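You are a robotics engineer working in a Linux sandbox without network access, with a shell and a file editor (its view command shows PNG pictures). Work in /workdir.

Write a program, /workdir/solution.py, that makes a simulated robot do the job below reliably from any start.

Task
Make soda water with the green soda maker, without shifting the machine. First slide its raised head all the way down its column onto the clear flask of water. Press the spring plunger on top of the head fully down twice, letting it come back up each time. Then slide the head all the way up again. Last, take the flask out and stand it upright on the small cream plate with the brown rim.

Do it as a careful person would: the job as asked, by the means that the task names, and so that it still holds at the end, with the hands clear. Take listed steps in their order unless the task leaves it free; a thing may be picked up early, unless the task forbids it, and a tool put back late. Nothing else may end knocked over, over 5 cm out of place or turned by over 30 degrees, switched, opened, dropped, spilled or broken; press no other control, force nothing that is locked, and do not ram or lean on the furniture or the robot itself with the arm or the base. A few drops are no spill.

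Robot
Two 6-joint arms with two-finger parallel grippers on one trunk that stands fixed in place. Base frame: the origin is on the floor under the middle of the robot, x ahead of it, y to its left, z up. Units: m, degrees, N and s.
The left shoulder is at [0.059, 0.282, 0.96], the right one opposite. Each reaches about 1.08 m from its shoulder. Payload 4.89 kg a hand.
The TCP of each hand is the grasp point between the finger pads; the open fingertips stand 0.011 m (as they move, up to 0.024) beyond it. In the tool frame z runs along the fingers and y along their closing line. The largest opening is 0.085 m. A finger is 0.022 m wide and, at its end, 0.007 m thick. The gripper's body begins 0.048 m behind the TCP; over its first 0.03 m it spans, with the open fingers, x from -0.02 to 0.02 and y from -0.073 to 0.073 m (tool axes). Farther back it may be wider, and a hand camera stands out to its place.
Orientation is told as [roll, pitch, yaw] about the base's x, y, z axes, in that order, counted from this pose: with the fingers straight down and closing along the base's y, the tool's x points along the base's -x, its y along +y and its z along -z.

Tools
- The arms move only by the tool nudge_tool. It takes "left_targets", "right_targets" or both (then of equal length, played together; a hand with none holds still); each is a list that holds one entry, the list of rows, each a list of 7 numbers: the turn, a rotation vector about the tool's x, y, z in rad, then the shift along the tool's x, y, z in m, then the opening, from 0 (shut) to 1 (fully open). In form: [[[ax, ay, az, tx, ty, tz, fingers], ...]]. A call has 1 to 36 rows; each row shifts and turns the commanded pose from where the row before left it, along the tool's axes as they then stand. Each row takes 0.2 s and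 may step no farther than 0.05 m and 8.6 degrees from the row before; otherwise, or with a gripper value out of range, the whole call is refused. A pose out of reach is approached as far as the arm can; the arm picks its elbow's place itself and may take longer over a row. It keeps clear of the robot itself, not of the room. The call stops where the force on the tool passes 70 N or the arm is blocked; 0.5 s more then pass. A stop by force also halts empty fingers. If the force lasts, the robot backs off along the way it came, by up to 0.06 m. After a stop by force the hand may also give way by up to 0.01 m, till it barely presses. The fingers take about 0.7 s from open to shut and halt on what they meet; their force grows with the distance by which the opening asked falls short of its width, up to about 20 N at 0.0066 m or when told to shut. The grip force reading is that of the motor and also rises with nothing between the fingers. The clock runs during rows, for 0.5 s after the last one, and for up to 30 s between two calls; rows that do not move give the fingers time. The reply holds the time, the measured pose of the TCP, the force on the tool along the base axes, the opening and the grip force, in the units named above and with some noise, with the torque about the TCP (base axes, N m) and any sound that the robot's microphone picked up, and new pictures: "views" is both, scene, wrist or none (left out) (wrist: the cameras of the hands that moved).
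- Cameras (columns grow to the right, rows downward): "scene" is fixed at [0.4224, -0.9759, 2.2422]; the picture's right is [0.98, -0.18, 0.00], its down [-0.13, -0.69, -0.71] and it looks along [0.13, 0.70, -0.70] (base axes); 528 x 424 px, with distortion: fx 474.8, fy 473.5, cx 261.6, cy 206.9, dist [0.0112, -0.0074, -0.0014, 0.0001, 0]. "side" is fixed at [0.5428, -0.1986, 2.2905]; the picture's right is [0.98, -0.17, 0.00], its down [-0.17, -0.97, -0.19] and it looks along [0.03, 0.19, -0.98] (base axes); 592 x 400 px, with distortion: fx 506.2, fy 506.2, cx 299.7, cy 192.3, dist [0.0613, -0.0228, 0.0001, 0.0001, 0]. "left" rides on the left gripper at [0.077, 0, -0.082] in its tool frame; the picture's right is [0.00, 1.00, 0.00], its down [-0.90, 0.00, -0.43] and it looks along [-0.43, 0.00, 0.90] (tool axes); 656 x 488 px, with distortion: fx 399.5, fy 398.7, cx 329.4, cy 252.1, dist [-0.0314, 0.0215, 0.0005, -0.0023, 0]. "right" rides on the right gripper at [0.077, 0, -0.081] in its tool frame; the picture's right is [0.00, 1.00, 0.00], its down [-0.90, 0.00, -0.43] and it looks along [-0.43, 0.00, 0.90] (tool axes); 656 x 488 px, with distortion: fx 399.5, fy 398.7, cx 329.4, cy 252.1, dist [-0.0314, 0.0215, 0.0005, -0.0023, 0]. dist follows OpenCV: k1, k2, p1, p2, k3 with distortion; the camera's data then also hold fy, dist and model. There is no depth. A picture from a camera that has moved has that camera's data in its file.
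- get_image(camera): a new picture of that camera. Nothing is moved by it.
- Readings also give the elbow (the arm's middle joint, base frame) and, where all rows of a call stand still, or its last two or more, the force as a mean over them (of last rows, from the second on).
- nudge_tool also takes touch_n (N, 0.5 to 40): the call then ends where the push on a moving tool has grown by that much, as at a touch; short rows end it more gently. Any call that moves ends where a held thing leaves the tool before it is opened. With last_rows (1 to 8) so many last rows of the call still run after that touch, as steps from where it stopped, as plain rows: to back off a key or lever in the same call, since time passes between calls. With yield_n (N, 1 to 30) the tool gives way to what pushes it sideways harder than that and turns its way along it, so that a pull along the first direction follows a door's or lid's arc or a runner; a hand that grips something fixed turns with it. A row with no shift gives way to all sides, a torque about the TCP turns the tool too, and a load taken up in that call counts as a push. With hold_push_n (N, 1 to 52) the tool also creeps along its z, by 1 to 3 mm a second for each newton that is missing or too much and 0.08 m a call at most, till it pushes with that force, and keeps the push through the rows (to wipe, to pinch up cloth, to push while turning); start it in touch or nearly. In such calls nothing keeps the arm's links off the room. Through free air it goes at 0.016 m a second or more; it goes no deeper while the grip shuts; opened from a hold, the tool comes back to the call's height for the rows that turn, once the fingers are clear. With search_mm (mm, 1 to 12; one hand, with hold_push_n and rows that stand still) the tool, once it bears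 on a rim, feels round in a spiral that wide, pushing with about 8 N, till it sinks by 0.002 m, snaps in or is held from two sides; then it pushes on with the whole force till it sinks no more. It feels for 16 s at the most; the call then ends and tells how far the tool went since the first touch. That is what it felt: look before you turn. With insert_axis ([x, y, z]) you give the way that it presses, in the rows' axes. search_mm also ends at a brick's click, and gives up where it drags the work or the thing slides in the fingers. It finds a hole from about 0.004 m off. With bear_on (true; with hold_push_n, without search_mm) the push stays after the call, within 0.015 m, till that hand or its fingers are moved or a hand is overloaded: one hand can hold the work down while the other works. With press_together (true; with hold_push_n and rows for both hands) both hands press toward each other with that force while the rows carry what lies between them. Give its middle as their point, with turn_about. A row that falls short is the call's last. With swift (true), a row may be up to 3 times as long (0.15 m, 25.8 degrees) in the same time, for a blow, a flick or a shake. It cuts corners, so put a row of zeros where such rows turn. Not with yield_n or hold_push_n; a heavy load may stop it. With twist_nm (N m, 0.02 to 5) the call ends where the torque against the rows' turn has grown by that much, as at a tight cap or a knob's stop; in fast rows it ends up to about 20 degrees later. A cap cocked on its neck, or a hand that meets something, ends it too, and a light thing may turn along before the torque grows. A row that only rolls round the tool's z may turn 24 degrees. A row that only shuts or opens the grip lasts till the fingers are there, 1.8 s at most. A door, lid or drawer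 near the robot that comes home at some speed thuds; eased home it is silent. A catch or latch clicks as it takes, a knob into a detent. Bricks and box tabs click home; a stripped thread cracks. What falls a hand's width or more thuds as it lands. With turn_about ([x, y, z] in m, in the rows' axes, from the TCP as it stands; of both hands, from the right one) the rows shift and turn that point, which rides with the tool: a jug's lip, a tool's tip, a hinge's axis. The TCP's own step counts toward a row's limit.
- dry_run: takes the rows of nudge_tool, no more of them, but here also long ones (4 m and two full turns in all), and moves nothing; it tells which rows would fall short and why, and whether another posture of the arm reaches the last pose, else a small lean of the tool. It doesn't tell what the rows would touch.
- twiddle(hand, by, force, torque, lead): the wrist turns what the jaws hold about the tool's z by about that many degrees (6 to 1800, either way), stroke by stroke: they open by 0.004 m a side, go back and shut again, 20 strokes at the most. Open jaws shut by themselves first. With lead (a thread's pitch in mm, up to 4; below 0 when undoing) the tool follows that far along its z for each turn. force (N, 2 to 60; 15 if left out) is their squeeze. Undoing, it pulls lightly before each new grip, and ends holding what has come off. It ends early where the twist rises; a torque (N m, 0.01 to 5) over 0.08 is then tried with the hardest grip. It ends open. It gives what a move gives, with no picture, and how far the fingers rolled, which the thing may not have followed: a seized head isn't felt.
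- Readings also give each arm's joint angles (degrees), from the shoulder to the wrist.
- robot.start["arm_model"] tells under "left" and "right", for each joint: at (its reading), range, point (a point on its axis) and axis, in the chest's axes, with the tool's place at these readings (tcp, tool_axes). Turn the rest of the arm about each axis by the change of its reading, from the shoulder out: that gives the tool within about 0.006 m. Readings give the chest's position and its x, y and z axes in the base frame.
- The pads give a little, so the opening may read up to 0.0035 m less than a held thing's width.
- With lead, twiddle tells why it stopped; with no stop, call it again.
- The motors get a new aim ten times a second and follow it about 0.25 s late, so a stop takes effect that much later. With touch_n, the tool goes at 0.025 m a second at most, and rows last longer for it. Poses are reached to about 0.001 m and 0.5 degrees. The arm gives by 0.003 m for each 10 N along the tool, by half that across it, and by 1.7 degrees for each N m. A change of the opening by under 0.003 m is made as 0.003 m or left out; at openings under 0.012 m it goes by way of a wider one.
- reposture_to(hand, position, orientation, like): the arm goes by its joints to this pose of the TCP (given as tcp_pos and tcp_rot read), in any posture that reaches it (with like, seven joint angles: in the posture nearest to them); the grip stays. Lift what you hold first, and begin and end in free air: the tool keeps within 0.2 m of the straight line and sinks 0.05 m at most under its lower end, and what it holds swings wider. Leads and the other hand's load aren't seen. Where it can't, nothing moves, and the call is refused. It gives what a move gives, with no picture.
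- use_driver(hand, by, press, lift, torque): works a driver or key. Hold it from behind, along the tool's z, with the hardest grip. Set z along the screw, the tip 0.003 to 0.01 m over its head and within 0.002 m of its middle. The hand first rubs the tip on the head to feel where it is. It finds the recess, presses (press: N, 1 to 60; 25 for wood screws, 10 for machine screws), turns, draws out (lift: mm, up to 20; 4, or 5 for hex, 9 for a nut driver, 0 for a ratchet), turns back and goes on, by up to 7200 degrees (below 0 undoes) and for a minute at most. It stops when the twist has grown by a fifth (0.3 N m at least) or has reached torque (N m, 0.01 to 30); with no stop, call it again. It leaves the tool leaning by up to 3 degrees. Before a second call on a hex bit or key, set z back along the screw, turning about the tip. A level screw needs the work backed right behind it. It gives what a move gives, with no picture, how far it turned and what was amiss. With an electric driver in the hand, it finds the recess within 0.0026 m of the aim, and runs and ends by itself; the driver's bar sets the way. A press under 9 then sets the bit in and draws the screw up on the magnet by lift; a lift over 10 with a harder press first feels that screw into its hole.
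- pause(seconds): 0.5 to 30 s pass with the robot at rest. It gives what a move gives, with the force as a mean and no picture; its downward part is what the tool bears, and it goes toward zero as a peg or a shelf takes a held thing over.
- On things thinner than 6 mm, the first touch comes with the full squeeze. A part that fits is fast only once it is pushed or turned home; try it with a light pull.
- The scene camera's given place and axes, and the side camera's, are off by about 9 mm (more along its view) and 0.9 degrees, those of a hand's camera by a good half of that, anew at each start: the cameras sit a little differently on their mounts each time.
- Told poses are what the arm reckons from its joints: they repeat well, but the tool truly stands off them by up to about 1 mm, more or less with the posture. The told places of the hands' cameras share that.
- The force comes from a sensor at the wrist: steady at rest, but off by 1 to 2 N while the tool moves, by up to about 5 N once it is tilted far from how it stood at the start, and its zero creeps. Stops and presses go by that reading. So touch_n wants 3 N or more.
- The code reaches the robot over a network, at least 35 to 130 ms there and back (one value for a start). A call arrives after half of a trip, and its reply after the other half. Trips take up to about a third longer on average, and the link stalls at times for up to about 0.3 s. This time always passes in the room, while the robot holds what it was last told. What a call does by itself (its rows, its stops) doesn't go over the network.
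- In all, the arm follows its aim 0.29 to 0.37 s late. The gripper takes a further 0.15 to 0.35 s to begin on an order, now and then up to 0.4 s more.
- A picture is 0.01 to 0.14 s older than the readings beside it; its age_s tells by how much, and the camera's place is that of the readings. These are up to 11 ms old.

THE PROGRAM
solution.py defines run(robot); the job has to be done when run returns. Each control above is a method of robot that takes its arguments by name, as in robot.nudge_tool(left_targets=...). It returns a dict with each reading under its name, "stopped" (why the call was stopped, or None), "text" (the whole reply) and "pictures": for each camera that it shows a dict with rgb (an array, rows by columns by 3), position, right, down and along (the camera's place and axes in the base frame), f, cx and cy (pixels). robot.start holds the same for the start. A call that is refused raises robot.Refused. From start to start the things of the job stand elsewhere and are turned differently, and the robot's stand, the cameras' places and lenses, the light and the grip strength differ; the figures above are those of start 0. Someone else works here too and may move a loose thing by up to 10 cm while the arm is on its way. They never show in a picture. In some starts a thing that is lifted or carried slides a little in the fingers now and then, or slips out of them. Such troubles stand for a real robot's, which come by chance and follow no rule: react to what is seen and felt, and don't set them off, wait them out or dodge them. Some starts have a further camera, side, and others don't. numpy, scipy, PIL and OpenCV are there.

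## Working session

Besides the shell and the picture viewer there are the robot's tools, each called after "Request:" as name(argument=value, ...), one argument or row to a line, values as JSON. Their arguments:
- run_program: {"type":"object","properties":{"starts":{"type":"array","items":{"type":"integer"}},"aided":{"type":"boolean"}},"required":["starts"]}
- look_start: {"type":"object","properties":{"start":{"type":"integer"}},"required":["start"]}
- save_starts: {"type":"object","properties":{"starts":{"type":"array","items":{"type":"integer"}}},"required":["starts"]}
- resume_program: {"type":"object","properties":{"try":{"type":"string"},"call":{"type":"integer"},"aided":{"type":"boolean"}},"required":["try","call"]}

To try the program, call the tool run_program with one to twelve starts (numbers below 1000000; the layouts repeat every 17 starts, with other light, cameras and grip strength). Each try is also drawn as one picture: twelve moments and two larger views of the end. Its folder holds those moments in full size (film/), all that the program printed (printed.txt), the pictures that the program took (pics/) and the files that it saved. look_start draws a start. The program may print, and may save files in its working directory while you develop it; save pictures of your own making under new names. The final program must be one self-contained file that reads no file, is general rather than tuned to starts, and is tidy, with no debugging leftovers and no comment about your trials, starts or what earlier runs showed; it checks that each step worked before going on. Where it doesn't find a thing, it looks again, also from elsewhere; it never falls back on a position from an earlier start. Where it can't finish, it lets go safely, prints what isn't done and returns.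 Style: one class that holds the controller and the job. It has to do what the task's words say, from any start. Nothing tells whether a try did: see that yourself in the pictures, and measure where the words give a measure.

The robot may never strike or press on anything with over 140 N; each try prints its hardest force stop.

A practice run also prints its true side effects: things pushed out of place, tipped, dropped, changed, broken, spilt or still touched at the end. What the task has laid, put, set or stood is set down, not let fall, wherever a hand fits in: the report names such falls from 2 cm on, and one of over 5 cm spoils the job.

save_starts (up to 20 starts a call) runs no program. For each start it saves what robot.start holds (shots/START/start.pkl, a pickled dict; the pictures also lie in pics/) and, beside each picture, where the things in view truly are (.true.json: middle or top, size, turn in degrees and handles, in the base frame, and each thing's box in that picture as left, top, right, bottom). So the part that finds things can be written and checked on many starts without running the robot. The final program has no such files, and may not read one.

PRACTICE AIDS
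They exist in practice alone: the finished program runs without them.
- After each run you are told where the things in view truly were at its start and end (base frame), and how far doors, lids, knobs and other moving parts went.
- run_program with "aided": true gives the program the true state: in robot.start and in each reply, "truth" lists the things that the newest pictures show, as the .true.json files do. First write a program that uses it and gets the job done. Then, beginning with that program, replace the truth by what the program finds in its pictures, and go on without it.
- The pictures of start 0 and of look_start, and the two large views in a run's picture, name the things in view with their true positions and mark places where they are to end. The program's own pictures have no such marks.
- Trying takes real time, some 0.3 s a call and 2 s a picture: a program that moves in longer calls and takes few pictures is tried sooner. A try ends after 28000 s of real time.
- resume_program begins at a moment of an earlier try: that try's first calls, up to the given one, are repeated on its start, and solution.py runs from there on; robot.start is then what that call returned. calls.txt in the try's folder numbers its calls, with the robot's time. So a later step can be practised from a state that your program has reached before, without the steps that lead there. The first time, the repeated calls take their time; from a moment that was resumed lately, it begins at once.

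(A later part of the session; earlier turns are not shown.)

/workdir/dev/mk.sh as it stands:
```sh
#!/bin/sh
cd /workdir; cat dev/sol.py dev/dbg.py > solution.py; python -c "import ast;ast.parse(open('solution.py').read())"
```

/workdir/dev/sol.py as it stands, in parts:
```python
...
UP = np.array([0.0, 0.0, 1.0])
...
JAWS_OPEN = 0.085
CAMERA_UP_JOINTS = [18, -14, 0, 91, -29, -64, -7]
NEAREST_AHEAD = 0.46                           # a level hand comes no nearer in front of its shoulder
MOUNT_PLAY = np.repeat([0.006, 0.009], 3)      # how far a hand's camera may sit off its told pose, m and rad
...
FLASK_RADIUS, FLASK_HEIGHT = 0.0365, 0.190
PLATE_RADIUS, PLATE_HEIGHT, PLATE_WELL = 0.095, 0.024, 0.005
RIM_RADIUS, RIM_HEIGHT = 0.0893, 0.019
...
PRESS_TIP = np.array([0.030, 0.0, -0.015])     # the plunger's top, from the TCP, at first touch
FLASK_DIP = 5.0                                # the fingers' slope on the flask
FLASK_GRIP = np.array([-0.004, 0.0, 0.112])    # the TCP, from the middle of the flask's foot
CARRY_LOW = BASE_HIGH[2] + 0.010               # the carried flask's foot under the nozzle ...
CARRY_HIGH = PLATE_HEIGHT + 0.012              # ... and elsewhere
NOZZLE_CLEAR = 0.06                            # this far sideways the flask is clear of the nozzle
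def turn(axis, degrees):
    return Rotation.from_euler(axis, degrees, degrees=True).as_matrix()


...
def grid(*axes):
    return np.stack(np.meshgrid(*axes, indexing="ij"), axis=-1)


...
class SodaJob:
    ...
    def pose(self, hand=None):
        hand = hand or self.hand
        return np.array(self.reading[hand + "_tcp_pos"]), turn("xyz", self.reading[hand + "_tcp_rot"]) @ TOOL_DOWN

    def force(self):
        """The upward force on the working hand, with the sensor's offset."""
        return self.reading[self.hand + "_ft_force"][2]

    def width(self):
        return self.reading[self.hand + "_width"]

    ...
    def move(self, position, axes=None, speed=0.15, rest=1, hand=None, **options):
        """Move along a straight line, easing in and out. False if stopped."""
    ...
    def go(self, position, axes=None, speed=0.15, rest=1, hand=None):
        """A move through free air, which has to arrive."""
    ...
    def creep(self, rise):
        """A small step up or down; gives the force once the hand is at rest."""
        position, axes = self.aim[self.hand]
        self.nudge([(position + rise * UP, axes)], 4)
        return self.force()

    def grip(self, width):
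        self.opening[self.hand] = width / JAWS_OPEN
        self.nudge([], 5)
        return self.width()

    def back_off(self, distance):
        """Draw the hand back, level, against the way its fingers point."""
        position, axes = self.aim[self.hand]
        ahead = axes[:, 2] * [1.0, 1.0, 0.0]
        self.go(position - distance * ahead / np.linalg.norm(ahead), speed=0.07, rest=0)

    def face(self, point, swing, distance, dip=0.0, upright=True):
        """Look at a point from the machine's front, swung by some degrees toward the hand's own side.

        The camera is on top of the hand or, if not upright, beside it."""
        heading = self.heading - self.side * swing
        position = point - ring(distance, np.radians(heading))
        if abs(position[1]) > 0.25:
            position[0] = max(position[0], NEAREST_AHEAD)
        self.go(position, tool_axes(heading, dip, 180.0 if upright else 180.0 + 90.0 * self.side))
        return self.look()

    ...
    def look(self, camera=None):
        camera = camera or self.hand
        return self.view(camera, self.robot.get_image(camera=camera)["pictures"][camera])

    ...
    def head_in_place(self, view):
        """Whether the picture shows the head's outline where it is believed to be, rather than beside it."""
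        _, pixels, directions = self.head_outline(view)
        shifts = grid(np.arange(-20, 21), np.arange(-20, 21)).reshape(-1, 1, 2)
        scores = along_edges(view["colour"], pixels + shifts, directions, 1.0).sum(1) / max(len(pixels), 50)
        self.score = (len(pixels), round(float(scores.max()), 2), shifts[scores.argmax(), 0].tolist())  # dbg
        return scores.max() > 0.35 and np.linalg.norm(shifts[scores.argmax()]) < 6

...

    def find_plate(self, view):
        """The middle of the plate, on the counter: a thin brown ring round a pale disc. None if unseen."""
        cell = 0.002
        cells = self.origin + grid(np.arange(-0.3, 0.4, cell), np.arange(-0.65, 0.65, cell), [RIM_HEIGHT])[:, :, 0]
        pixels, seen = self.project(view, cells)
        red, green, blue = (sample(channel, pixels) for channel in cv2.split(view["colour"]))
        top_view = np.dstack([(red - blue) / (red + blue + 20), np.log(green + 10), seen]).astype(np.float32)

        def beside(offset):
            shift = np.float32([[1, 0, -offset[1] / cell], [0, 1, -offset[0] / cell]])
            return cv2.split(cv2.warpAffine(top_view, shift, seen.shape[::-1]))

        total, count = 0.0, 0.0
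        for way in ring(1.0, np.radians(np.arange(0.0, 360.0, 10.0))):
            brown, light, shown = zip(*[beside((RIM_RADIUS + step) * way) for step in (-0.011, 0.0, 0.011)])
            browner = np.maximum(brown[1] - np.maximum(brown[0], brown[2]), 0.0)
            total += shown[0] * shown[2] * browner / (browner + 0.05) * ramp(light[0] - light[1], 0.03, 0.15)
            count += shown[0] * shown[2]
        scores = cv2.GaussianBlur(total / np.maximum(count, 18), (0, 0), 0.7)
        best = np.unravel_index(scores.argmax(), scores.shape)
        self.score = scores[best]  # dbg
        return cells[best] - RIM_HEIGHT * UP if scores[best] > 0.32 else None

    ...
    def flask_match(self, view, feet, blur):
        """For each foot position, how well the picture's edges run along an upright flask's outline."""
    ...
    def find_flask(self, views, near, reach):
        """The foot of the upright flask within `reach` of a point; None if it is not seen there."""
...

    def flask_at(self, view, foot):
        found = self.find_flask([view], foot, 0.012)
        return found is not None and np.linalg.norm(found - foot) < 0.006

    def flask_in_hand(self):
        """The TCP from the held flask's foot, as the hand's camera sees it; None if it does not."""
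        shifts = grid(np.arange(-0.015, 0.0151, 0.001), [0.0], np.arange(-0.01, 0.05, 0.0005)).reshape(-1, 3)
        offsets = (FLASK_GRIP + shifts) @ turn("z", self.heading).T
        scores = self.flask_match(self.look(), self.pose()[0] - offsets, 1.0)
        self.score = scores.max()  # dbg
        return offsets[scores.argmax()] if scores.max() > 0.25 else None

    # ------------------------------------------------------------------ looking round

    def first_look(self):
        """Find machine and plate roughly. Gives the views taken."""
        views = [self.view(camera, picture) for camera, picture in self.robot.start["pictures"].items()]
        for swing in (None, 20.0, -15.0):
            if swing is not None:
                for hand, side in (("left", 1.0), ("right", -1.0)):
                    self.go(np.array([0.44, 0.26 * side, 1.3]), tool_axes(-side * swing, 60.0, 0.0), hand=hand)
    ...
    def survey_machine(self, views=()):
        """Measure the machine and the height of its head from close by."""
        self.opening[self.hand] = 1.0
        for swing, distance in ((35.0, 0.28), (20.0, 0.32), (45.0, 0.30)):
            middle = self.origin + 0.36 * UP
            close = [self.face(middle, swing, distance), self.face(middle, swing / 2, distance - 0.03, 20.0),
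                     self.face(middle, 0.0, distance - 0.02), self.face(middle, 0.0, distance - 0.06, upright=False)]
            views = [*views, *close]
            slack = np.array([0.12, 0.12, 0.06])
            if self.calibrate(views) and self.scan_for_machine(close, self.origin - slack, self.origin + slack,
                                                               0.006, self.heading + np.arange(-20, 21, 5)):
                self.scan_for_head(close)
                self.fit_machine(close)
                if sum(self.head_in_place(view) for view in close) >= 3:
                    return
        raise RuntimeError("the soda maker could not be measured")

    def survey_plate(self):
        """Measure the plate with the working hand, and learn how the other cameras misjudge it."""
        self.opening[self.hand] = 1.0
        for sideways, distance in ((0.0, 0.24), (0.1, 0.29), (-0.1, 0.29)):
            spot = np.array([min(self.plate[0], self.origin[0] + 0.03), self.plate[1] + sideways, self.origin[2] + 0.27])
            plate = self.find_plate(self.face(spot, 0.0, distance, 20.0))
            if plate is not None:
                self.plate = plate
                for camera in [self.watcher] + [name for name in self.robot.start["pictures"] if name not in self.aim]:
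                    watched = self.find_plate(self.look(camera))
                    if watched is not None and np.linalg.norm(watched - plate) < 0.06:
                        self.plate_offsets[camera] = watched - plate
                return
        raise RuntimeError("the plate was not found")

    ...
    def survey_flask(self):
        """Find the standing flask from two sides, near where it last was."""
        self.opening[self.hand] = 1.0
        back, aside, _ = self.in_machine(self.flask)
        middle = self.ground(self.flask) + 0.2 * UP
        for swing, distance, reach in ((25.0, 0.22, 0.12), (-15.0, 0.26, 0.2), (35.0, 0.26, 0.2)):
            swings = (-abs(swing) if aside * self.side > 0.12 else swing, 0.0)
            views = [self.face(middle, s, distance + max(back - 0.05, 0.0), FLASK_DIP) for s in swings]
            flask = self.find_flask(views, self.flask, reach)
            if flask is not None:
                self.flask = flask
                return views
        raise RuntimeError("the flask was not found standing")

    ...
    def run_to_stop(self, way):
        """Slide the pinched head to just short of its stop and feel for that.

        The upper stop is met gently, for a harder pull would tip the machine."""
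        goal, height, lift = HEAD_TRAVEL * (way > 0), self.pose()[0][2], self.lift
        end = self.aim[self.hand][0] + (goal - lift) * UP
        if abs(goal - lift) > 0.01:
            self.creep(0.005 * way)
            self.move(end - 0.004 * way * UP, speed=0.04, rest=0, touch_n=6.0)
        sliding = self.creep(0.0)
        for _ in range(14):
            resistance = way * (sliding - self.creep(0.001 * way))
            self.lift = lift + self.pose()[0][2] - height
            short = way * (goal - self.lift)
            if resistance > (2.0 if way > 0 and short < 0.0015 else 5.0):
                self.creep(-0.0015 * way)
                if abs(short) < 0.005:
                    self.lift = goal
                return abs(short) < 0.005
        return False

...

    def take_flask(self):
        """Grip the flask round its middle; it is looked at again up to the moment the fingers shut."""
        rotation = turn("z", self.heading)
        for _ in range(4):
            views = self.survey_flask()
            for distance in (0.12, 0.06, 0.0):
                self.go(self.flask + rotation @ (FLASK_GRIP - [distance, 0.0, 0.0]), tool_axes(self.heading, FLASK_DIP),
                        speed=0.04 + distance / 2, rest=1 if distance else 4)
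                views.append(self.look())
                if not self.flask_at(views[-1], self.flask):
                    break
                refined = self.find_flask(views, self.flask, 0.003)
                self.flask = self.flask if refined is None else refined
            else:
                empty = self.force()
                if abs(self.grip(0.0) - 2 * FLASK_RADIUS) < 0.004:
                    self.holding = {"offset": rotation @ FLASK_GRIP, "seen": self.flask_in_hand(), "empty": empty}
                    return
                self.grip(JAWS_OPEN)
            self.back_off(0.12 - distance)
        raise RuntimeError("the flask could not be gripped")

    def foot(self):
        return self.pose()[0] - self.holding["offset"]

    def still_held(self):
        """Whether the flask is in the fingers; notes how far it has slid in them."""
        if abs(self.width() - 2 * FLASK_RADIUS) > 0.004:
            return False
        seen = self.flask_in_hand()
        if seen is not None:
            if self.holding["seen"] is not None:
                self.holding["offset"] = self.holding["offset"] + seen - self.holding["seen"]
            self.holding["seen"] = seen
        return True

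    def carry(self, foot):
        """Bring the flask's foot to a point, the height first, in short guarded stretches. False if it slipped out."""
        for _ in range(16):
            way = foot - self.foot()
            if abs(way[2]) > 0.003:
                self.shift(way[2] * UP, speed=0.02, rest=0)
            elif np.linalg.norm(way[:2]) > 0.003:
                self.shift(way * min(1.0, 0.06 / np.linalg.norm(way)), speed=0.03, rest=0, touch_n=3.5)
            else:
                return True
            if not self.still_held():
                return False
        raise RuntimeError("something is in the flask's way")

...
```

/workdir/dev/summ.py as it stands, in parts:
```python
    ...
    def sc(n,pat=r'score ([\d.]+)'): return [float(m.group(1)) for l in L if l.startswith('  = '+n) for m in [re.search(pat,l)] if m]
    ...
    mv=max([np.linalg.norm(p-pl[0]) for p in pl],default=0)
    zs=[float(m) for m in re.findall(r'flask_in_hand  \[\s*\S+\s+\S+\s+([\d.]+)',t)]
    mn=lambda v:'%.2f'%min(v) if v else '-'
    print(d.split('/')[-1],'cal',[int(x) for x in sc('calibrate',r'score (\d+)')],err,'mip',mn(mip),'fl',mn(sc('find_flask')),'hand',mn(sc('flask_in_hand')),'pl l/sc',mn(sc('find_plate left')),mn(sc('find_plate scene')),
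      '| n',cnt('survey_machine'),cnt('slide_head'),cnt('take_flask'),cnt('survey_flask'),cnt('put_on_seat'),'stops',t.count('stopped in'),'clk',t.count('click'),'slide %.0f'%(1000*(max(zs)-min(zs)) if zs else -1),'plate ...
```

```bash
cd /workdir && cp dev/sol.py dev/sol_v2.py && python - <<'EOF'
import re
s=open('dev/sol.py').read()
def rep(a,b,n=1):
    global s
    assert s.count(a)==n,(a,s.count(a))
    s=s.replace(a,b)
rep("NEAREST_AHEAD = 0.46                           # a level hand comes no nearer in front of its shoulder",
    "NEAREST_AHEAD = 0.46                           # nearer than this, a level hand meets the robot's own body")
rep("""        if abs(position[1]) > 0.25:
            position[0] = max(position[0], NEAREST_AHEAD)
""","""        position[0] = max(position[0], NEAREST_AHEAD)
""")
rep("FLASK_DIP = 5.0                                # the fingers' slope on the flask\n","")
rep("np.array([-0.004, 0.0, 0.112])","np.array([-0.004, 0.0, 0.122])")
rep("CARRY_HIGH = PLATE_HEIGHT + 0.012 ","CARRY_HIGH = PLATE_HEIGHT + 0.010 ")
rep("self.opening[self.hand] = width / JAWS_OPEN","self.opening[self.hand] = min(width / JAWS_OPEN, 1.0)")
rep("np.linalg.norm(shifts[scores.argmax()]) < 6","np.linalg.norm(shifts[scores.argmax()]) < 9")
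rep("for view in close) >= 3","for view in close) >= 2")
rep(", distance + max(back - 0.05, 0.0), FLASK_DIP) for",", distance + max(back - 0.05, 0.0)) for")
# plate
rep('''    def find_plate(self, view):
        """The middle of the plate, on the counter: a thin brown ring round a pale disc. None if unseen."""
        cell = 0.002
        cells = self.origin + grid(np.arange(-0.3, 0.4, cell), np.arange(-0.65, 0.65, cell), [RIM_HEIGHT])[:, :, 0]
''','''    def find_plate(self, view, near=None):
        """The middle of the plate, on the counter: a thin brown ring round a pale disc. None if unseen.

        Near a known place a fainter or partly hidden ring will do."""
        middle, reach, least = (self.origin, (0.4, 0.65), 0.32) if near is None else (near, (0.24, 0.24), 0.22)
        cell = 0.002
        cells = middle + grid(*[np.arange(-r, r, cell) for r in reach], [RIM_HEIGHT])[:, :, 0]
''')
rep("if scores[best] > 0.32 else None","if scores[best] > least else None")
rep("""                    watched = self.find_plate(self.look(camera))
                    if watched is not None and""","""                    watched = self.find_plate(self.look(camera), plate)
                    if watched is not None and""")
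rep("""            watched = self.find_plate(self.look(camera))
            if watched is not None:""","""            watched = self.find_plate(self.look(camera), self.plate + offset)
            if watched is not None:""")
# flask check
rep('''    def flask_at(self, view, foot):
        found = self.find_flask([view], foot, 0.012)
        return found is not None and np.linalg.norm(found - foot) < 0.006
''','''    def flask_at(self, view, foot):
        """Whether a picture taken from the front shows the flask on this spot; it tells depth less well."""
        found = self.find_flask([view], foot, 0.014)
        return found is not None and np.all(np.abs((found - foot) @ turn("z", self.heading))[:2] < [0.009, 0.005])
''')
a=s.index("    def take_flask(self):"); b=s.index("    def foot(self):")
s=s[:a]+'''    def take_flask(self):
        """Grip the flask above its middle; it is looked at again on the way there."""
        rotation, doubted = turn("z", self.heading), None
        for _ in range(4):
            views = self.survey_flask()
            confirmed = doubted is not None and np.linalg.norm(self.flask - doubted) < 0.005
            for distance in (0.12, 0.06):
                self.go(self.flask + rotation @ (FLASK_GRIP - [distance, 0.0, 0.0]), speed=0.04 + distance / 2)
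                views.append(self.look())
                if not (confirmed or self.flask_at(views[-1], self.flask)):
                    doubted = self.flask
                    break
                refined = self.find_flask(views, self.flask, 0.003)
                self.flask = self.flask if refined is None else refined
            else:
                distance = 0.0
                self.go(self.flask + rotation @ FLASK_GRIP, speed=0.04, rest=4)
                empty = self.force()
                if abs(self.grip(0.0) - 2 * FLASK_RADIUS) < 0.004:
                    self.holding = {"offset": rotation @ FLASK_GRIP, "seen": self.grip_height(), "empty": empty}
                    return
                self.grip(JAWS_OPEN)
            self.back_off(0.12 - distance)
        raise RuntimeError("the flask could not be gripped")

'''+s[b:]
a=s.index("    def flask_in_hand(self):"); b=s.index("    # ------------------------------------------------------------------ looking round")
s=s[:a]+'''    def grip_height(self):
        """How high above its foot the flask is held, as the hand's camera sees it; None if it does not."""
        shifts = grid(np.arange(-0.012, 0.0121, 0.001), [0.0], np.arange(-0.01, 0.05, 0.0005)).reshape(-1, 3)
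        offsets = (FLASK_GRIP + shifts) @ turn("z", self.heading).T
        scores = self.flask_match(self.look(), self.pose()[0] - offsets, 1.0)
        self.score = (round(float(scores.max()), 2), offsets[scores.argmax()])  # dbg
        return offsets[scores.argmax(), 2] if scores.max() > 0.25 else None

'''+s[b:]
a=s.index("    def still_held(self):"); b=s.index("    def carry(self, foot):")
s=s[:a]+'''    def still_held(self):
        """Whether the flask is in the fingers; notes how far it has slid down in them."""
        if abs(self.width() - 2 * FLASK_RADIUS) > 0.004:
            return False
        before, seen = self.holding["seen"], self.grip_height()
        if before is None:
            self.holding["seen"] = seen
        elif seen is not None and abs(seen - before) > 0.002:
            self.holding.update(offset=self.holding["offset"] + (seen - before) * UP, seen=seen)
        return True

'''+s[b:]
a=s.index("        if abs(goal - lift) > 0.01:"); b=s.index("            self.lift = lift + self.pose()")
s=s[:a]+'''        if abs(goal - lift) < 0.02:
            self.move(end - 0.02 * way * UP, speed=0.02)
        self.creep(0.005 * way)
        self.move(end - 0.004 * way * UP, speed=0.04, rest=0, touch_n=6.0)
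        forces = [self.creep(0.0), self.creep(0.0005 * way)]
        for _ in range(14):
            forces.append(self.creep(0.001 * way))
            resistance = way * (np.median(forces[:-1]) - forces[-1])
'''+s[b:]
rep('''        """Slide the pinched head to just short of its stop and feel for that.

        The upper stop''','''        """Slide the pinched head to just short of its stop, and feel for a force beyond its friction.

        The upper stop''')
open('dev/sol.py','w').write(s)
d=open('dev/dbg.py').read().replace('flask_in_hand','grip_height'); open('dev/dbg.py','w').write(d)
u=open('dev/summ.py').read()
u=u.replace(r"flask_in_hand  \[\s*\S+\s+\S+\s+([\d.]+)",r"grip_height  ([\d.]+)").replace("sc('flask_in_hand')",r"sc('grip_height',r'score \(([\d.]+)')")
open('dev/summ.py','w').write(u)
EOF
grep -n "FLASK_DIP\|flask_in_hand" dev/sol.py; grep -A14 "run_to_stop \[1\]" runs/009_start18/log.txt | cut -c1-120; grep -v truth runs/008_start11/log.txt | grep -A40 "flask_in_hand" | head -50 | cut -c1-220; dev/mk.sh
```

```text
> run_to_stop [1]
    #56 r t=125.8 [0.5956, -0.0395, 1.1663] F [-2.2, -1.5, -14.3] w 0.0088 
    #57 r t=133.0 [0.5959, -0.0396, 1.3184] F [-1.6, -1.7, -14.1] w 0.0088 
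    #58 r t=134.7 [0.5959, -0.0395, 1.3183] F [-1.6, -2.3, -12.1] w 0.0088 
    #59 r t=136.3 [0.5958, -0.0392, 1.3193] F [-2.0, -2.1, -14.6] w 0.0088 
    #60 r t=138.0 [0.5958, -0.0393, 1.3209] F [-2.0, -1.7, -13.8] w 0.0088 
    #61 r t=139.6 [0.5958, -0.0393, 1.3213] F [-1.5, -1.6, -13.9] w 0.0088 
    #62 r t=141.3 [0.5958, -0.0392, 1.3225] F [-0.7, -1.9, -14.2] w 0.0088 
    #63 r t=143.0 [0.5958, -0.0392, 1.3224] F [-1.4, -2.3, -6.7] w 0.0088 
    #64 r t=146.1 [0.5958, -0.0392, 1.3224] F [-1.6, -2.0, -5.6] w 0.0428 
    #65 r t=148.9 [0.4565, -0.0405, 1.3209] F [-1.9, -1.8, -5.7] w 0.0428 
      truth [(' head', [0.712, -0.04, 1.336], 0.1585), ('flask', [0.668, -0.04, 1.023], 0), ('plate', [0.697, -0.279, 0.
  = machine_in_place right True score (100, 0.62)  0.0s
> survey_plate []
    #66 r t=153.4 [0.4614, -0.2779, 1.1789] F [-1.7, -2.0, -3.7] w 0.0852 
  = flask_in_hand  [-0.001 -0.     0.113] score 0.484  0.1s
> carry []
    #76 r t=181.3 [0.7177, -0.0393, 1.05] F [0.2, -1.2, -5.8] w 0.0736 
  = flask_in_hand  [-0.002 -0.     0.113] score 0.485  0.1s
    #77 r t=182.4 [0.7162, -0.0397, 1.0501] F [-0.3, -0.9, -6.4] w 0.0736 
  = flask_in_hand  [-0.003 -0.     0.113] score 0.445  0.1s
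    #78 r t=183.5 [0.7155, -0.0395, 1.0502] F [-0.3, -1.1, -6.4] w 0.0736 
  = flask_in_hand  [-0.003 -0.     0.113] score 0.452  0.1s
> carry []
    #79 r t=185.8 [0.7155, -0.0646, 1.0512] F [-0.2, -3.0, 0.1] w 0.0752 stopped in row 6 (right hand): the force on the tool changed by as much as was asked; the commanded pose now lies on the row's line, as far along a
  = flask_in_hand  [-0.005  -0.      0.1245] score 0.403  0.1s
    #80 r t=187.4 [0.7153, -0.064, 1.0594] F [0.0, -0.7, -6.2] w 0.0736 
  = flask_in_hand  [-0.004  -0.      0.1235] score 0.427  0.1s
    #81 r t=189.9 [0.7132, -0.099, 1.0594] F [-0.2, -0.9, -5.1] w 0.0736 
  = flask_in_hand  [-0.003  -0.      0.1235] score 0.481  0.1s
> carry []
    #82 r t=191.4 [0.7133, -0.0989, 1.0668] F [0.0, -1.6, -6.0] w 0.0736 
  = flask_in_hand  [-0.003  -0.      0.1235] score 0.465  0.1s
    #83 r t=195.1 [0.7035, -0.1572, 1.066] F [0.3, -0.8, -5.9] w 0.0736 
  = flask_in_hand  [-0.005  -0.      0.1235] score 0.464  0.1s
    #84 r t=198.8 [0.6928, -0.2154, 1.066] F [-0.1, -0.4, -5.3] w 0.0736 
  = flask_in_hand  [-0.005 -0.     0.124] score 0.46  0.1s
    #85 r t=202.4 [0.6822, -0.2733, 1.0669] F [0.0, -1.1, -5.2] w 0.0736 
  = flask_in_hand  [-0.005 -0.     0.124] score 0.446  0.1s
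    #86 r t=205.3 [0.6751, -0.3145, 1.0683] F [-0.3, -0.3, -6.0] w 0.0736 
  = flask_in_hand  [-0.004  -0.      0.1235] score 0.44  0.1s
    #87 r t=206.4 [0.6762, -0.3149, 1.0675] F [-0.9, -1.1, -5.5] w 0.0736 
  = flask_in_hand  [-0.003  -0.      0.1235] score 0.452  0.1s
    #88 r t=207.6 [0.6775, -0.3142, 1.0677] F [-0.8, -1.3, -5.7] w 0.0736 
  = flask_in_hand  [-0.001  -0.      0.1235] score 0.447  0.1s
    #89 r t=208.7 [0.6786, -0.3145, 1.0679] F [-0.7, -1.2, -5.3] w 0.0736 
  = flask_in_hand  [-0.006  -0.      0.1245] score 0.406  0.1s
    #90 r t=209.8 [0.6742, -0.3143, 1.0692] F [0.7, -1.0, -5.7] w 0.0736 
  = flask_in_hand  [-0.001  -0.      0.1235] score 0.458  0.1s
    #91 r t=210.9 [0.6791, -0.3147, 1.0676] F [-0.9, -1.7, -6.0] w 0.0736 
  = flask_in_hand  [-0.003  -0.      0.1235] score 0.479  0.1s
> plate_moved []
  = find_plate left [ 0.686  -0.3     0.9096] score 0.339  0.3s
> set_down []
    #92 r t=214.2 [0.6783, -0.3139, 1.04] F [0.0, -1.2, -6.0] w 0.0736 
    #93 r t=215.9 [0.6775, -0.3135, 1.0384] F [-0.1, -1.2, -5.2] w 0.0736 
    #94 r t=217.7 [0.6775, -0.3134, 1.038] F [0.1, -1.6, -4.7] w 0.0736 
    #95 r t=219.4 [0.6775, -0.3135, 1.0379] F [1.4, -1.6, 1.7] w 0.0736 
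  = flask_in_hand  [-0.004  -0.      0.1235] score 0.446  0.1s
> plate_moved []
  = find_plate left None score 0.304  0.3s
  = find_plate side [ 0.686  -0.328   0.9096] score 0.4  0.3s
> let_go []
    #96 r t=223.2 [0.6775, -0.3135, 1.038] F [-0.1, -1.3, -1.1] w 0.0853 
    #97 r t=225.9 [0.5478, -0.3138, 1.0367] F [0.0, -0.9, -1.5] w 0.0853 
```

Request:
run_program(
  starts=[9,10,16,19,20,21],
  aided=true,
)

```text
start 9: the program ran to its end; ended at 234 s after 132 calls; force stops 0; side effects: none; picture: runs/011_start9/film.png
truly, at the start (base frame, m): soda maker head middle [0.762, 0.01, 1.336], slid to 0.1584 (shut 0.0, open 0.16); soda maker plunger middle [0.743, 0.01, 1.39], slid to -0.0 (shut 0.0, open 0.012); soda flask middle [0.718, 0.01, 1.023], turned 0.0 degrees; side plate middle [0.693, -0.247, 0.922], turned 110.0 degrees; espresso beaker middle [0.72, 0.22, 0.953], turned 0.0 degrees; mug middle [0.734, 0.412, 0.958], turned 40.0 degrees; water jug middle [0.73, -0.5, 0.982], turned 90.0 degrees
truly, at the end (base frame, m): soda maker head middle [0.761, 0.01, 1.337], slid to 0.1599 (shut 0.0, open 0.16); soda maker plunger middle [0.742, 0.01, 1.391], slid to -0.0 (shut 0.0, open 0.012); soda flask middle [0.688, -0.245, 1.01], turned 1.0 degrees; side plate middle [0.693, -0.247, 0.922], turned 110.0 degrees; espresso beaker middle [0.72, 0.22, 0.953], turned 0.0 degrees; mug middle [0.734, 0.412, 0.958], turned 40.0 degrees; soda maker middle [0.772, 0.01, 1.125], turned -90.0 degrees
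truly, parts that move: soda maker head slides from 0 (shut) to 160 (open) mm: 158.4 at the start, -0 to 160 on the way, 159.9 at the end; soda maker plunger slides from 0 (shut) to 12 (open) mm: -0 at the start, -0 to 12 on the way, -0 at the end; paper straw drawer slides from 0 (shut) to 160 (open) mm: 0 at the start, 0 to 0 on the way, 0 at the end; coffee filter drawer slides from 0 (shut) to 160 (open) mm: 0 at the start, 0 to 0 on the way, 0 at the end; descaler drawer slides from 0 (shut) to 160 (open) mm: 0 at the start, 0 to 0 on the way, 0 at the end; kettle switch turns from 0 (shut) to 14 (open) degrees: 0 at the start, 0 to 0 on the way, 0 at the end; kettle lid turns from 0 (shut) to 82 (open) degrees: -0 at the start, -0 to -0 on the way, -0 at the end; frother button slides from 0 (shut) to 3 (open) mm: -0 at the start, -0 to -0 on the way, -0 at the end
The soda water is made and stands on the plate.

start 10: the program ran to its end; ended at 245 s after 136 calls; force stops 0; side effects: none; picture: runs/011_start10/film.png
truly, at the start (base frame, m): soda maker head middle [0.762, 0.01, 1.336], slid to 0.1584 (shut 0.0, open 0.16); soda maker plunger middle [0.743, 0.01, 1.39], slid to -0.0 (shut 0.0, open 0.012); soda flask middle [0.718, 0.01, 1.023], turned 0.0 degrees; side plate middle [0.714, -0.295, 0.922], turned 176.0 degrees; espresso beaker middle [0.72, 0.22, 0.953], turned 0.0 degrees; mug middle [0.734, 0.412, 0.958], turned 40.0 degrees; water jug middle [0.73, -0.5, 0.982], turned 90.0 degrees
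truly, at the end (base frame, m): soda maker head middle [0.761, 0.01, 1.337], slid to 0.1599 (shut 0.0, open 0.16); soda maker plunger middle [0.742, 0.01, 1.391], slid to -0.0 (shut 0.0, open 0.012); soda flask middle [0.712, -0.295, 1.01], turned 0.0 degrees; side plate middle [0.714, -0.295, 0.922], turned 176.0 degrees; espresso beaker middle [0.72, 0.22, 0.953], turned 0.0 degrees; mug middle [0.734, 0.412, 0.958], turned 40.0 degrees; soda maker middle [0.772, 0.01, 1.125], turned -90.0 degrees
truly, parts that move: soda maker head slides from 0 (shut) to 160 (open) mm: 158.4 at the start, -0 to 160 on the way, 159.9 at the end; soda maker plunger slides from 0 (shut) to 12 (open) mm: -0 at the start, -0 to 12 on the way, -0 at the end; paper straw drawer slides from 0 (shut) to 160 (open) mm: 0 at the start, 0 to 0 on the way, 0 at the end; coffee filter drawer slides from 0 (shut) to 160 (open) mm: 0 at the start, 0 to 0 on the way, 0 at the end; descaler drawer slides from 0 (shut) to 160 (open) mm: 0 at the start, 0 to 0 on the way, 0 at the end; kettle switch turns from 0 (shut) to 14 (open) degrees: 0 at the start, 0 to 0 on the way, 0 at the end; kettle lid turns from 0 (shut) to 82 (open) degrees: -0 at the start, -0 to -0 on the way, -0 at the end; frother button slides from 0 (shut) to 3 (open) mm: -0 at the start, -0 to -0 on the way, -0 at the end
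The soda water is made and stands on the plate.

start 16: the program ran to its end; ended at 222 s after 130 calls; force stops 0; side effects: none; picture: runs/011_start16/film.png
truly, at the start (base frame, m): soda maker head middle [0.762, 0.01, 1.336], slid to 0.1584 (shut 0.0, open 0.16); soda maker plunger middle [0.743, 0.01, 1.39], slid to -0.0 (shut 0.0, open 0.012); soda flask middle [0.718, 0.01, 1.023], turned 0.0 degrees; side plate middle [0.779, -0.253, 0.922], turned 98.0 degrees; espresso beaker middle [0.72, 0.22, 0.953], turned 0.0 degrees; mug middle [0.734, 0.412, 0.958], turned 40.0 degrees; water jug middle [0.73, -0.5, 0.982], turned 90.0 degrees
truly, at the end (base frame, m): soda maker head middle [0.761, 0.01, 1.337], slid to 0.1599 (shut 0.0, open 0.16); soda maker plunger middle [0.742, 0.01, 1.391], slid to -0.0 (shut 0.0, open 0.012); soda flask middle [0.776, -0.254, 1.01], turned 0.0 degrees; side plate middle [0.779, -0.253, 0.922], turned 98.0 degrees; espresso beaker middle [0.72, 0.22, 0.953], turned 0.0 degrees; mug middle [0.734, 0.412, 0.958], turned 40.0 degrees; soda maker middle [0.772, 0.01, 1.125], turned -90.0 degrees
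truly, parts that move: soda maker head slides from 0 (shut) to 160 (open) mm: 158.4 at the start, -0 to 160 on the way, 159.9 at the end; soda maker plunger slides from 0 (shut) to 12 (open) mm: -0 at the start, -0 to 12 on the way, -0 at the end; paper straw drawer slides from 0 (shut) to 160 (open) mm: 0 at the start, 0 to 0 on the way, 0 at the end; coffee filter drawer slides from 0 (shut) to 160 (open) mm: 0 at the start, 0 to 0 on the way, 0 at the end; descaler drawer slides from 0 (shut) to 160 (open) mm: 0 at the start, 0 to 0 on the way, 0 at the end; kettle switch turns from 0 (shut) to 14 (open) degrees: 0 at the start, 0 to 0 on the way, 0 at the end; kettle lid turns from 0 (shut) to 82 (open) degrees: -0 at the start, -0 to -0 on the way, -0 at the end; frother button slides from 0 (shut) to 3 (open) mm: -0 at the start, -0 to -0 on the way, -0 at the end
The soda water is made and stands on the plate.

start 19: the program ran to its end; ended at 225 s after 135 calls; force stops 0; side effects: none; picture: runs/011_start19/film.png
truly, at the start (base frame, m): soda maker head middle [0.712, 0.01, 1.336], slid to 0.1584 (shut 0.0, open 0.16); soda maker plunger middle [0.693, 0.01, 1.39], slid to -0.0 (shut 0.0, open 0.012); soda flask middle [0.668, 0.01, 1.023], turned 0.0 degrees; side plate middle [0.727, -0.258, 0.922], turned 37.0 degrees; espresso beaker middle [0.67, 0.22, 0.953], turned 0.0 degrees; mug middle [0.684, 0.412, 0.958], turned 40.0 degrees; water jug middle [0.68, -0.5, 0.982], turned 90.0 degrees; kettle switch middle [0.813, 0.263, 0.948], turned to 0.0 degrees (shut 0.0, open 14.0); kettle lid middle [0.911, 0.315, 1.125], turned to -0.0 degrees (shut 0.0, open 82.0); soda maker middle [0.723, 0.01, 1.125], turned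 -90.0 degrees; descaler drawer middle [0.875, -0.313, 1.46], slid to 0.0 (shut 0.0, open 0.16); coffee filter drawer middle [0.875, 0.213, 1.46], slid to 0.0 (shut 0.0, open 0.16)
truly, at the end (base frame, m): soda maker head middle [0.712, 0.01, 1.337], slid to 0.1599 (shut 0.0, open 0.16); soda maker plunger middle [0.692, 0.01, 1.391], slid to -0.0 (shut 0.0, open 0.012); soda flask middle [0.723, -0.258, 1.01], turned 0.0 degrees; side plate middle [0.727, -0.258, 0.922], turned 37.0 degrees; soda maker middle [0.722, 0.01, 1.125], turned -90.0 degrees; espresso beaker middle [0.67, 0.22, 0.953], turned 0.0 degrees; mug middle [0.684, 0.412, 0.958], turned 40.0 degrees
truly, parts that move: soda maker head slides from 0 (shut) to 160 (open) mm: 158.4 at the start, -0 to 160 on the way, 159.9 at the end; soda maker plunger slides from 0 (shut) to 12 (open) mm: -0 at the start, -0 to 12 on the way, -0 at the end; kettle switch turns from 0 (shut) to 14 (open) degrees: 0 at the start, 0 to 0 on the way, 0 at the end; kettle lid turns from 0 (shut) to 82 (open) degrees: -0 at the start, -0 to -0 on the way, -0 at the end; descaler drawer slides from 0 (shut) to 160 (open) mm: 0 at the start, 0 to 0 on the way, 0 at the end; coffee filter drawer slides from 0 (shut) to 160 (open) mm: 0 at the start, 0 to 0 on the way, 0 at the end; paper straw drawer slides from 0 (shut) to 160 (open) mm: 0 at the start, 0 to 0 on the way, 0 at the end; frother button slides from 0 (shut) to 3 (open) mm: -0 at the start, -0 to -0 on the way, -0 at the end
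The soda water is made and stands on the plate.

start 20: the program ran to its end; ended at 225 s after 131 calls; force stops 0; side effects: none; picture: runs/011_start20/film.png
truly, at the start (base frame, m): soda maker head middle [0.712, 0.01, 1.336], slid to 0.1584 (shut 0.0, open 0.16); soda maker plunger middle [0.693, 0.01, 1.39], slid to -0.0 (shut 0.0, open 0.012); soda flask middle [0.668, 0.01, 1.023], turned 0.0 degrees; side plate middle [0.641, -0.194, 0.922], turned 70.0 degrees; espresso beaker middle [0.67, 0.22, 0.953], turned 0.0 degrees; mug middle [0.684, 0.412, 0.958], turned 40.0 degrees; water jug middle [0.68, -0.5, 0.982], turned 90.0 degrees; kettle switch middle [0.813, 0.263, 0.948], turned to 0.0 degrees (shut 0.0, open 14.0); kettle lid middle [0.911, 0.315, 1.125], turned to -0.0 degrees (shut 0.0, open 82.0); soda maker middle [0.723, 0.01, 1.125], turned -90.0 degrees; descaler drawer middle [0.875, -0.313, 1.46], slid to 0.0 (shut 0.0, open 0.16); coffee filter drawer middle [0.875, 0.213, 1.46], slid to 0.0 (shut 0.0, open 0.16)
truly, at the end (base frame, m): soda maker head middle [0.712, 0.01, 1.337], slid to 0.1599 (shut 0.0, open 0.16); soda maker plunger middle [0.693, 0.01, 1.391], slid to -0.0 (shut 0.0, open 0.012); soda flask middle [0.64, -0.194, 1.01], turned -1.0 degrees; side plate middle [0.641, -0.194, 0.922], turned 70.0 degrees; soda maker middle [0.723, 0.01, 1.125], turned -90.0 degrees; espresso beaker middle [0.67, 0.22, 0.953], turned 0.0 degrees; mug middle [0.684, 0.412, 0.958], turned 40.0 degrees
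truly, parts that move: soda maker head slides from 0 (shut) to 160 (open) mm: 158.4 at the start, -0 to 160 on the way, 159.9 at the end; soda maker plunger slides from 0 (shut) to 12 (open) mm: -0 at the start, -0 to 12 on the way, -0 at the end; kettle switch turns from 0 (shut) to 14 (open) degrees: 0 at the start, 0 to 0 on the way, 0 at the end; kettle lid turns from 0 (shut) to 82 (open) degrees: -0 at the start, -0 to -0 on the way, -0 at the end; descaler drawer slides from 0 (shut) to 160 (open) mm: 0 at the start, 0 to 0 on the way, 0 at the end; coffee filter drawer slides from 0 (shut) to 160 (open) mm: 0 at the start, 0 to 0 on the way, 0 at the end; paper straw drawer slides from 0 (shut) to 160 (open) mm: 0 at the start, 0 to 0 on the way, 0 at the end; frother button slides from 0 (shut) to 3 (open) mm: -0 at the start, -0 to -0 on the way, -0 at the end
The soda water is made and stands on the plate.

start 21: the program ran to its end; ended at 215 s after 130 calls; force stops 0; side effects: none; picture: runs/011_start21/film.png
truly, at the start (base frame, m): soda maker head middle [0.712, -0.04, 1.336], slid to 0.1584 (shut 0.0, open 0.16); soda maker plunger middle [0.693, -0.04, 1.39], slid to -0.0 (shut 0.0, open 0.012); soda flask middle [0.668, -0.04, 1.023], turned 0.0 degrees; side plate middle [0.68, -0.268, 0.922], turned 150.0 degrees; mug middle [0.684, 0.362, 0.958], turned 40.0 degrees; espresso beaker middle [0.67, 0.17, 0.953], turned 0.0 degrees; soda maker middle [0.723, -0.04, 1.125], turned -90.0 degrees; water jug middle [0.68, -0.55, 0.982], turned 90.0 degrees; kettle lid middle [0.911, 0.265, 1.125], turned to -0.0 degrees (shut 0.0, open 82.0); kettle switch middle [0.813, 0.213, 0.948], turned to 0.0 degrees (shut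 0.0, open 14.0); descaler drawer middle [0.875, -0.363, 1.46], slid to 0.0 (shut 0.0, open 0.16); coffee filter drawer middle [0.875, 0.163, 1.46], slid to 0.0 (shut 0.0, open 0.16)
truly, at the end (base frame, m): soda maker head middle [0.711, -0.04, 1.337], slid to 0.1599 (shut 0.0, open 0.16); soda maker plunger middle [0.692, -0.04, 1.391], slid to -0.0 (shut 0.0, open 0.012); soda flask middle [0.677, -0.267, 1.01], turned 1.0 degrees; side plate middle [0.68, -0.268, 0.922], turned 150.0 degrees; soda maker middle [0.722, -0.04, 1.125], turned -90.0 degrees; espresso beaker middle [0.67, 0.17, 0.953], turned 0.0 degrees; mug middle [0.684, 0.362, 0.958], turned 40.0 degrees; coffee filter drawer middle [0.875, 0.163, 1.46], slid to 0.0 (shut 0.0, open 0.16)
truly, parts that move: soda maker head slides from 0 (shut) to 160 (open) mm: 158.4 at the start, -0 to 160 on the way, 159.9 at the end; soda maker plunger slides from 0 (shut) to 12 (open) mm: -0 at the start, -0 to 12 on the way, -0 at the end; kettle lid turns from 0 (shut) to 82 (open) degrees: -0 at the start, -0 to -0 on the way, -0 at the end; kettle switch turns from 0 (shut) to 14 (open) degrees: 0 at the start, 0 to 0 on the way, 0 at the end; descaler drawer slides from 0 (shut) to 160 (open) mm: 0 at the start, 0 to 0 on the way, 0 at the end; coffee filter drawer slides from 0 (shut) to 160 (open) mm: 0 at the start, 0 to 0 on the way, 0 at the end; paper straw drawer slides from 0 (shut) to 160 (open) mm: 0 at the start, 0 to 0 on the way, 0 at the end; frother button slides from 0 (shut) to 3 (open) mm: -0 at the start, -0 to -0 on the way, -0 at the end
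The soda water is made and stands on the plate.
```

```bash
cd /workdir && ls runs | tail -8 && python dev/summ.py 011 && diff <(cat dev/sol.py dev/dbg.py) solution.py && echo same; grep -h "head_in_place" runs/011_*/log.txt | grep False | cut -c1-120 | sort | uniq -c | sort -rn | head; grep -h grip_height runs/011_start21/log.txt | cut -c1-140
```

```text
009_start9
010_start19
011_start10
011_start16
011_start19
011_start20
011_start21
011_start9
011_start9 cal [287] [ 2.2  0.7 -0.7] h0.1 mip 0.54 fl 0.47 hand 0.42 pl l/sc 0.14 0.38 | n 1 2 1 2 0 stops 0 clk 2 slide 1 platemv 0  
011_start10 cal [451] [3.4 0.6 0.6] h0.1 mip 0.54 fl 0.56 hand 0.28 pl l/sc 0.34 0.54 | n 1 2 1 2 0 stops 0 clk 2 slide 1 platemv 0  
011_start16 cal [196] [ 2.5 -0.7 -0.2] h0.3 mip 0.50 fl 0.59 hand 0.41 pl l/sc 0.41 0.56 | n 1 2 1 2 0 stops 0 clk 2 slide 1 platemv 0  
011_start19 cal [268] [ 0.7  0.6 -0.9] h0.0 mip 0.50 fl 0.57 hand 0.46 pl l/sc 0.14 0.20 | n 1 2 1 2 0 stops 0 clk 2 slide 2 platemv 0  
011_start20 cal [205] [ 2.4 -0.2  0.6] h0.3 mip 0.53 fl 0.48 hand 0.41 pl l/sc 0.47 0.37 | n 1 2 1 2 0 stops 0 clk 2 slide 1 platemv 0  
011_start21 cal [255] [ 2.1  1.3 -1.7] h0.1 mip 0.10 fl 0.36 hand 0.35 pl l/sc 0.30 0.27 | n 1 2 1 2 0 stops 0 clk 2 slide 1 platemv 0  
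same
      3   = head_in_place right False score (0, 0.0, [-20, -20])  0.0s
      1   = head_in_place right False score (6, 0.1, [2, 5])  0.0s
  = grip_height  0.12100000000000001 score (0.41, array([-0.005, -0.   ,  0.121]))  0.1s
  = grip_height  0.12150000000000001 score (0.35, array([-0.006 , -0.    ,  0.1215]))  0.1s
  = grip_height  0.12100000000000001 score (0.42, array([-0.006, -0.   ,  0.121]))  0.1s
  = grip_height  0.12100000000000001 score (0.44, array([-0.001, -0.   ,  0.121]))  0.1s
  = grip_height  0.12100000000000001 score (0.5, array([-0.005, -0.   ,  0.121]))  0.1s
  = grip_height  0.12100000000000001 score (0.48, array([-0.004, -0.   ,  0.121]))  0.1s
  = grip_height  0.12100000000000001 score (0.39, array([-0.005, -0.   ,  0.121]))  0.1s
  = grip_height  0.12100000000000001 score (0.39, array([-0.006, -0.   ,  0.121]))  0.1s
```

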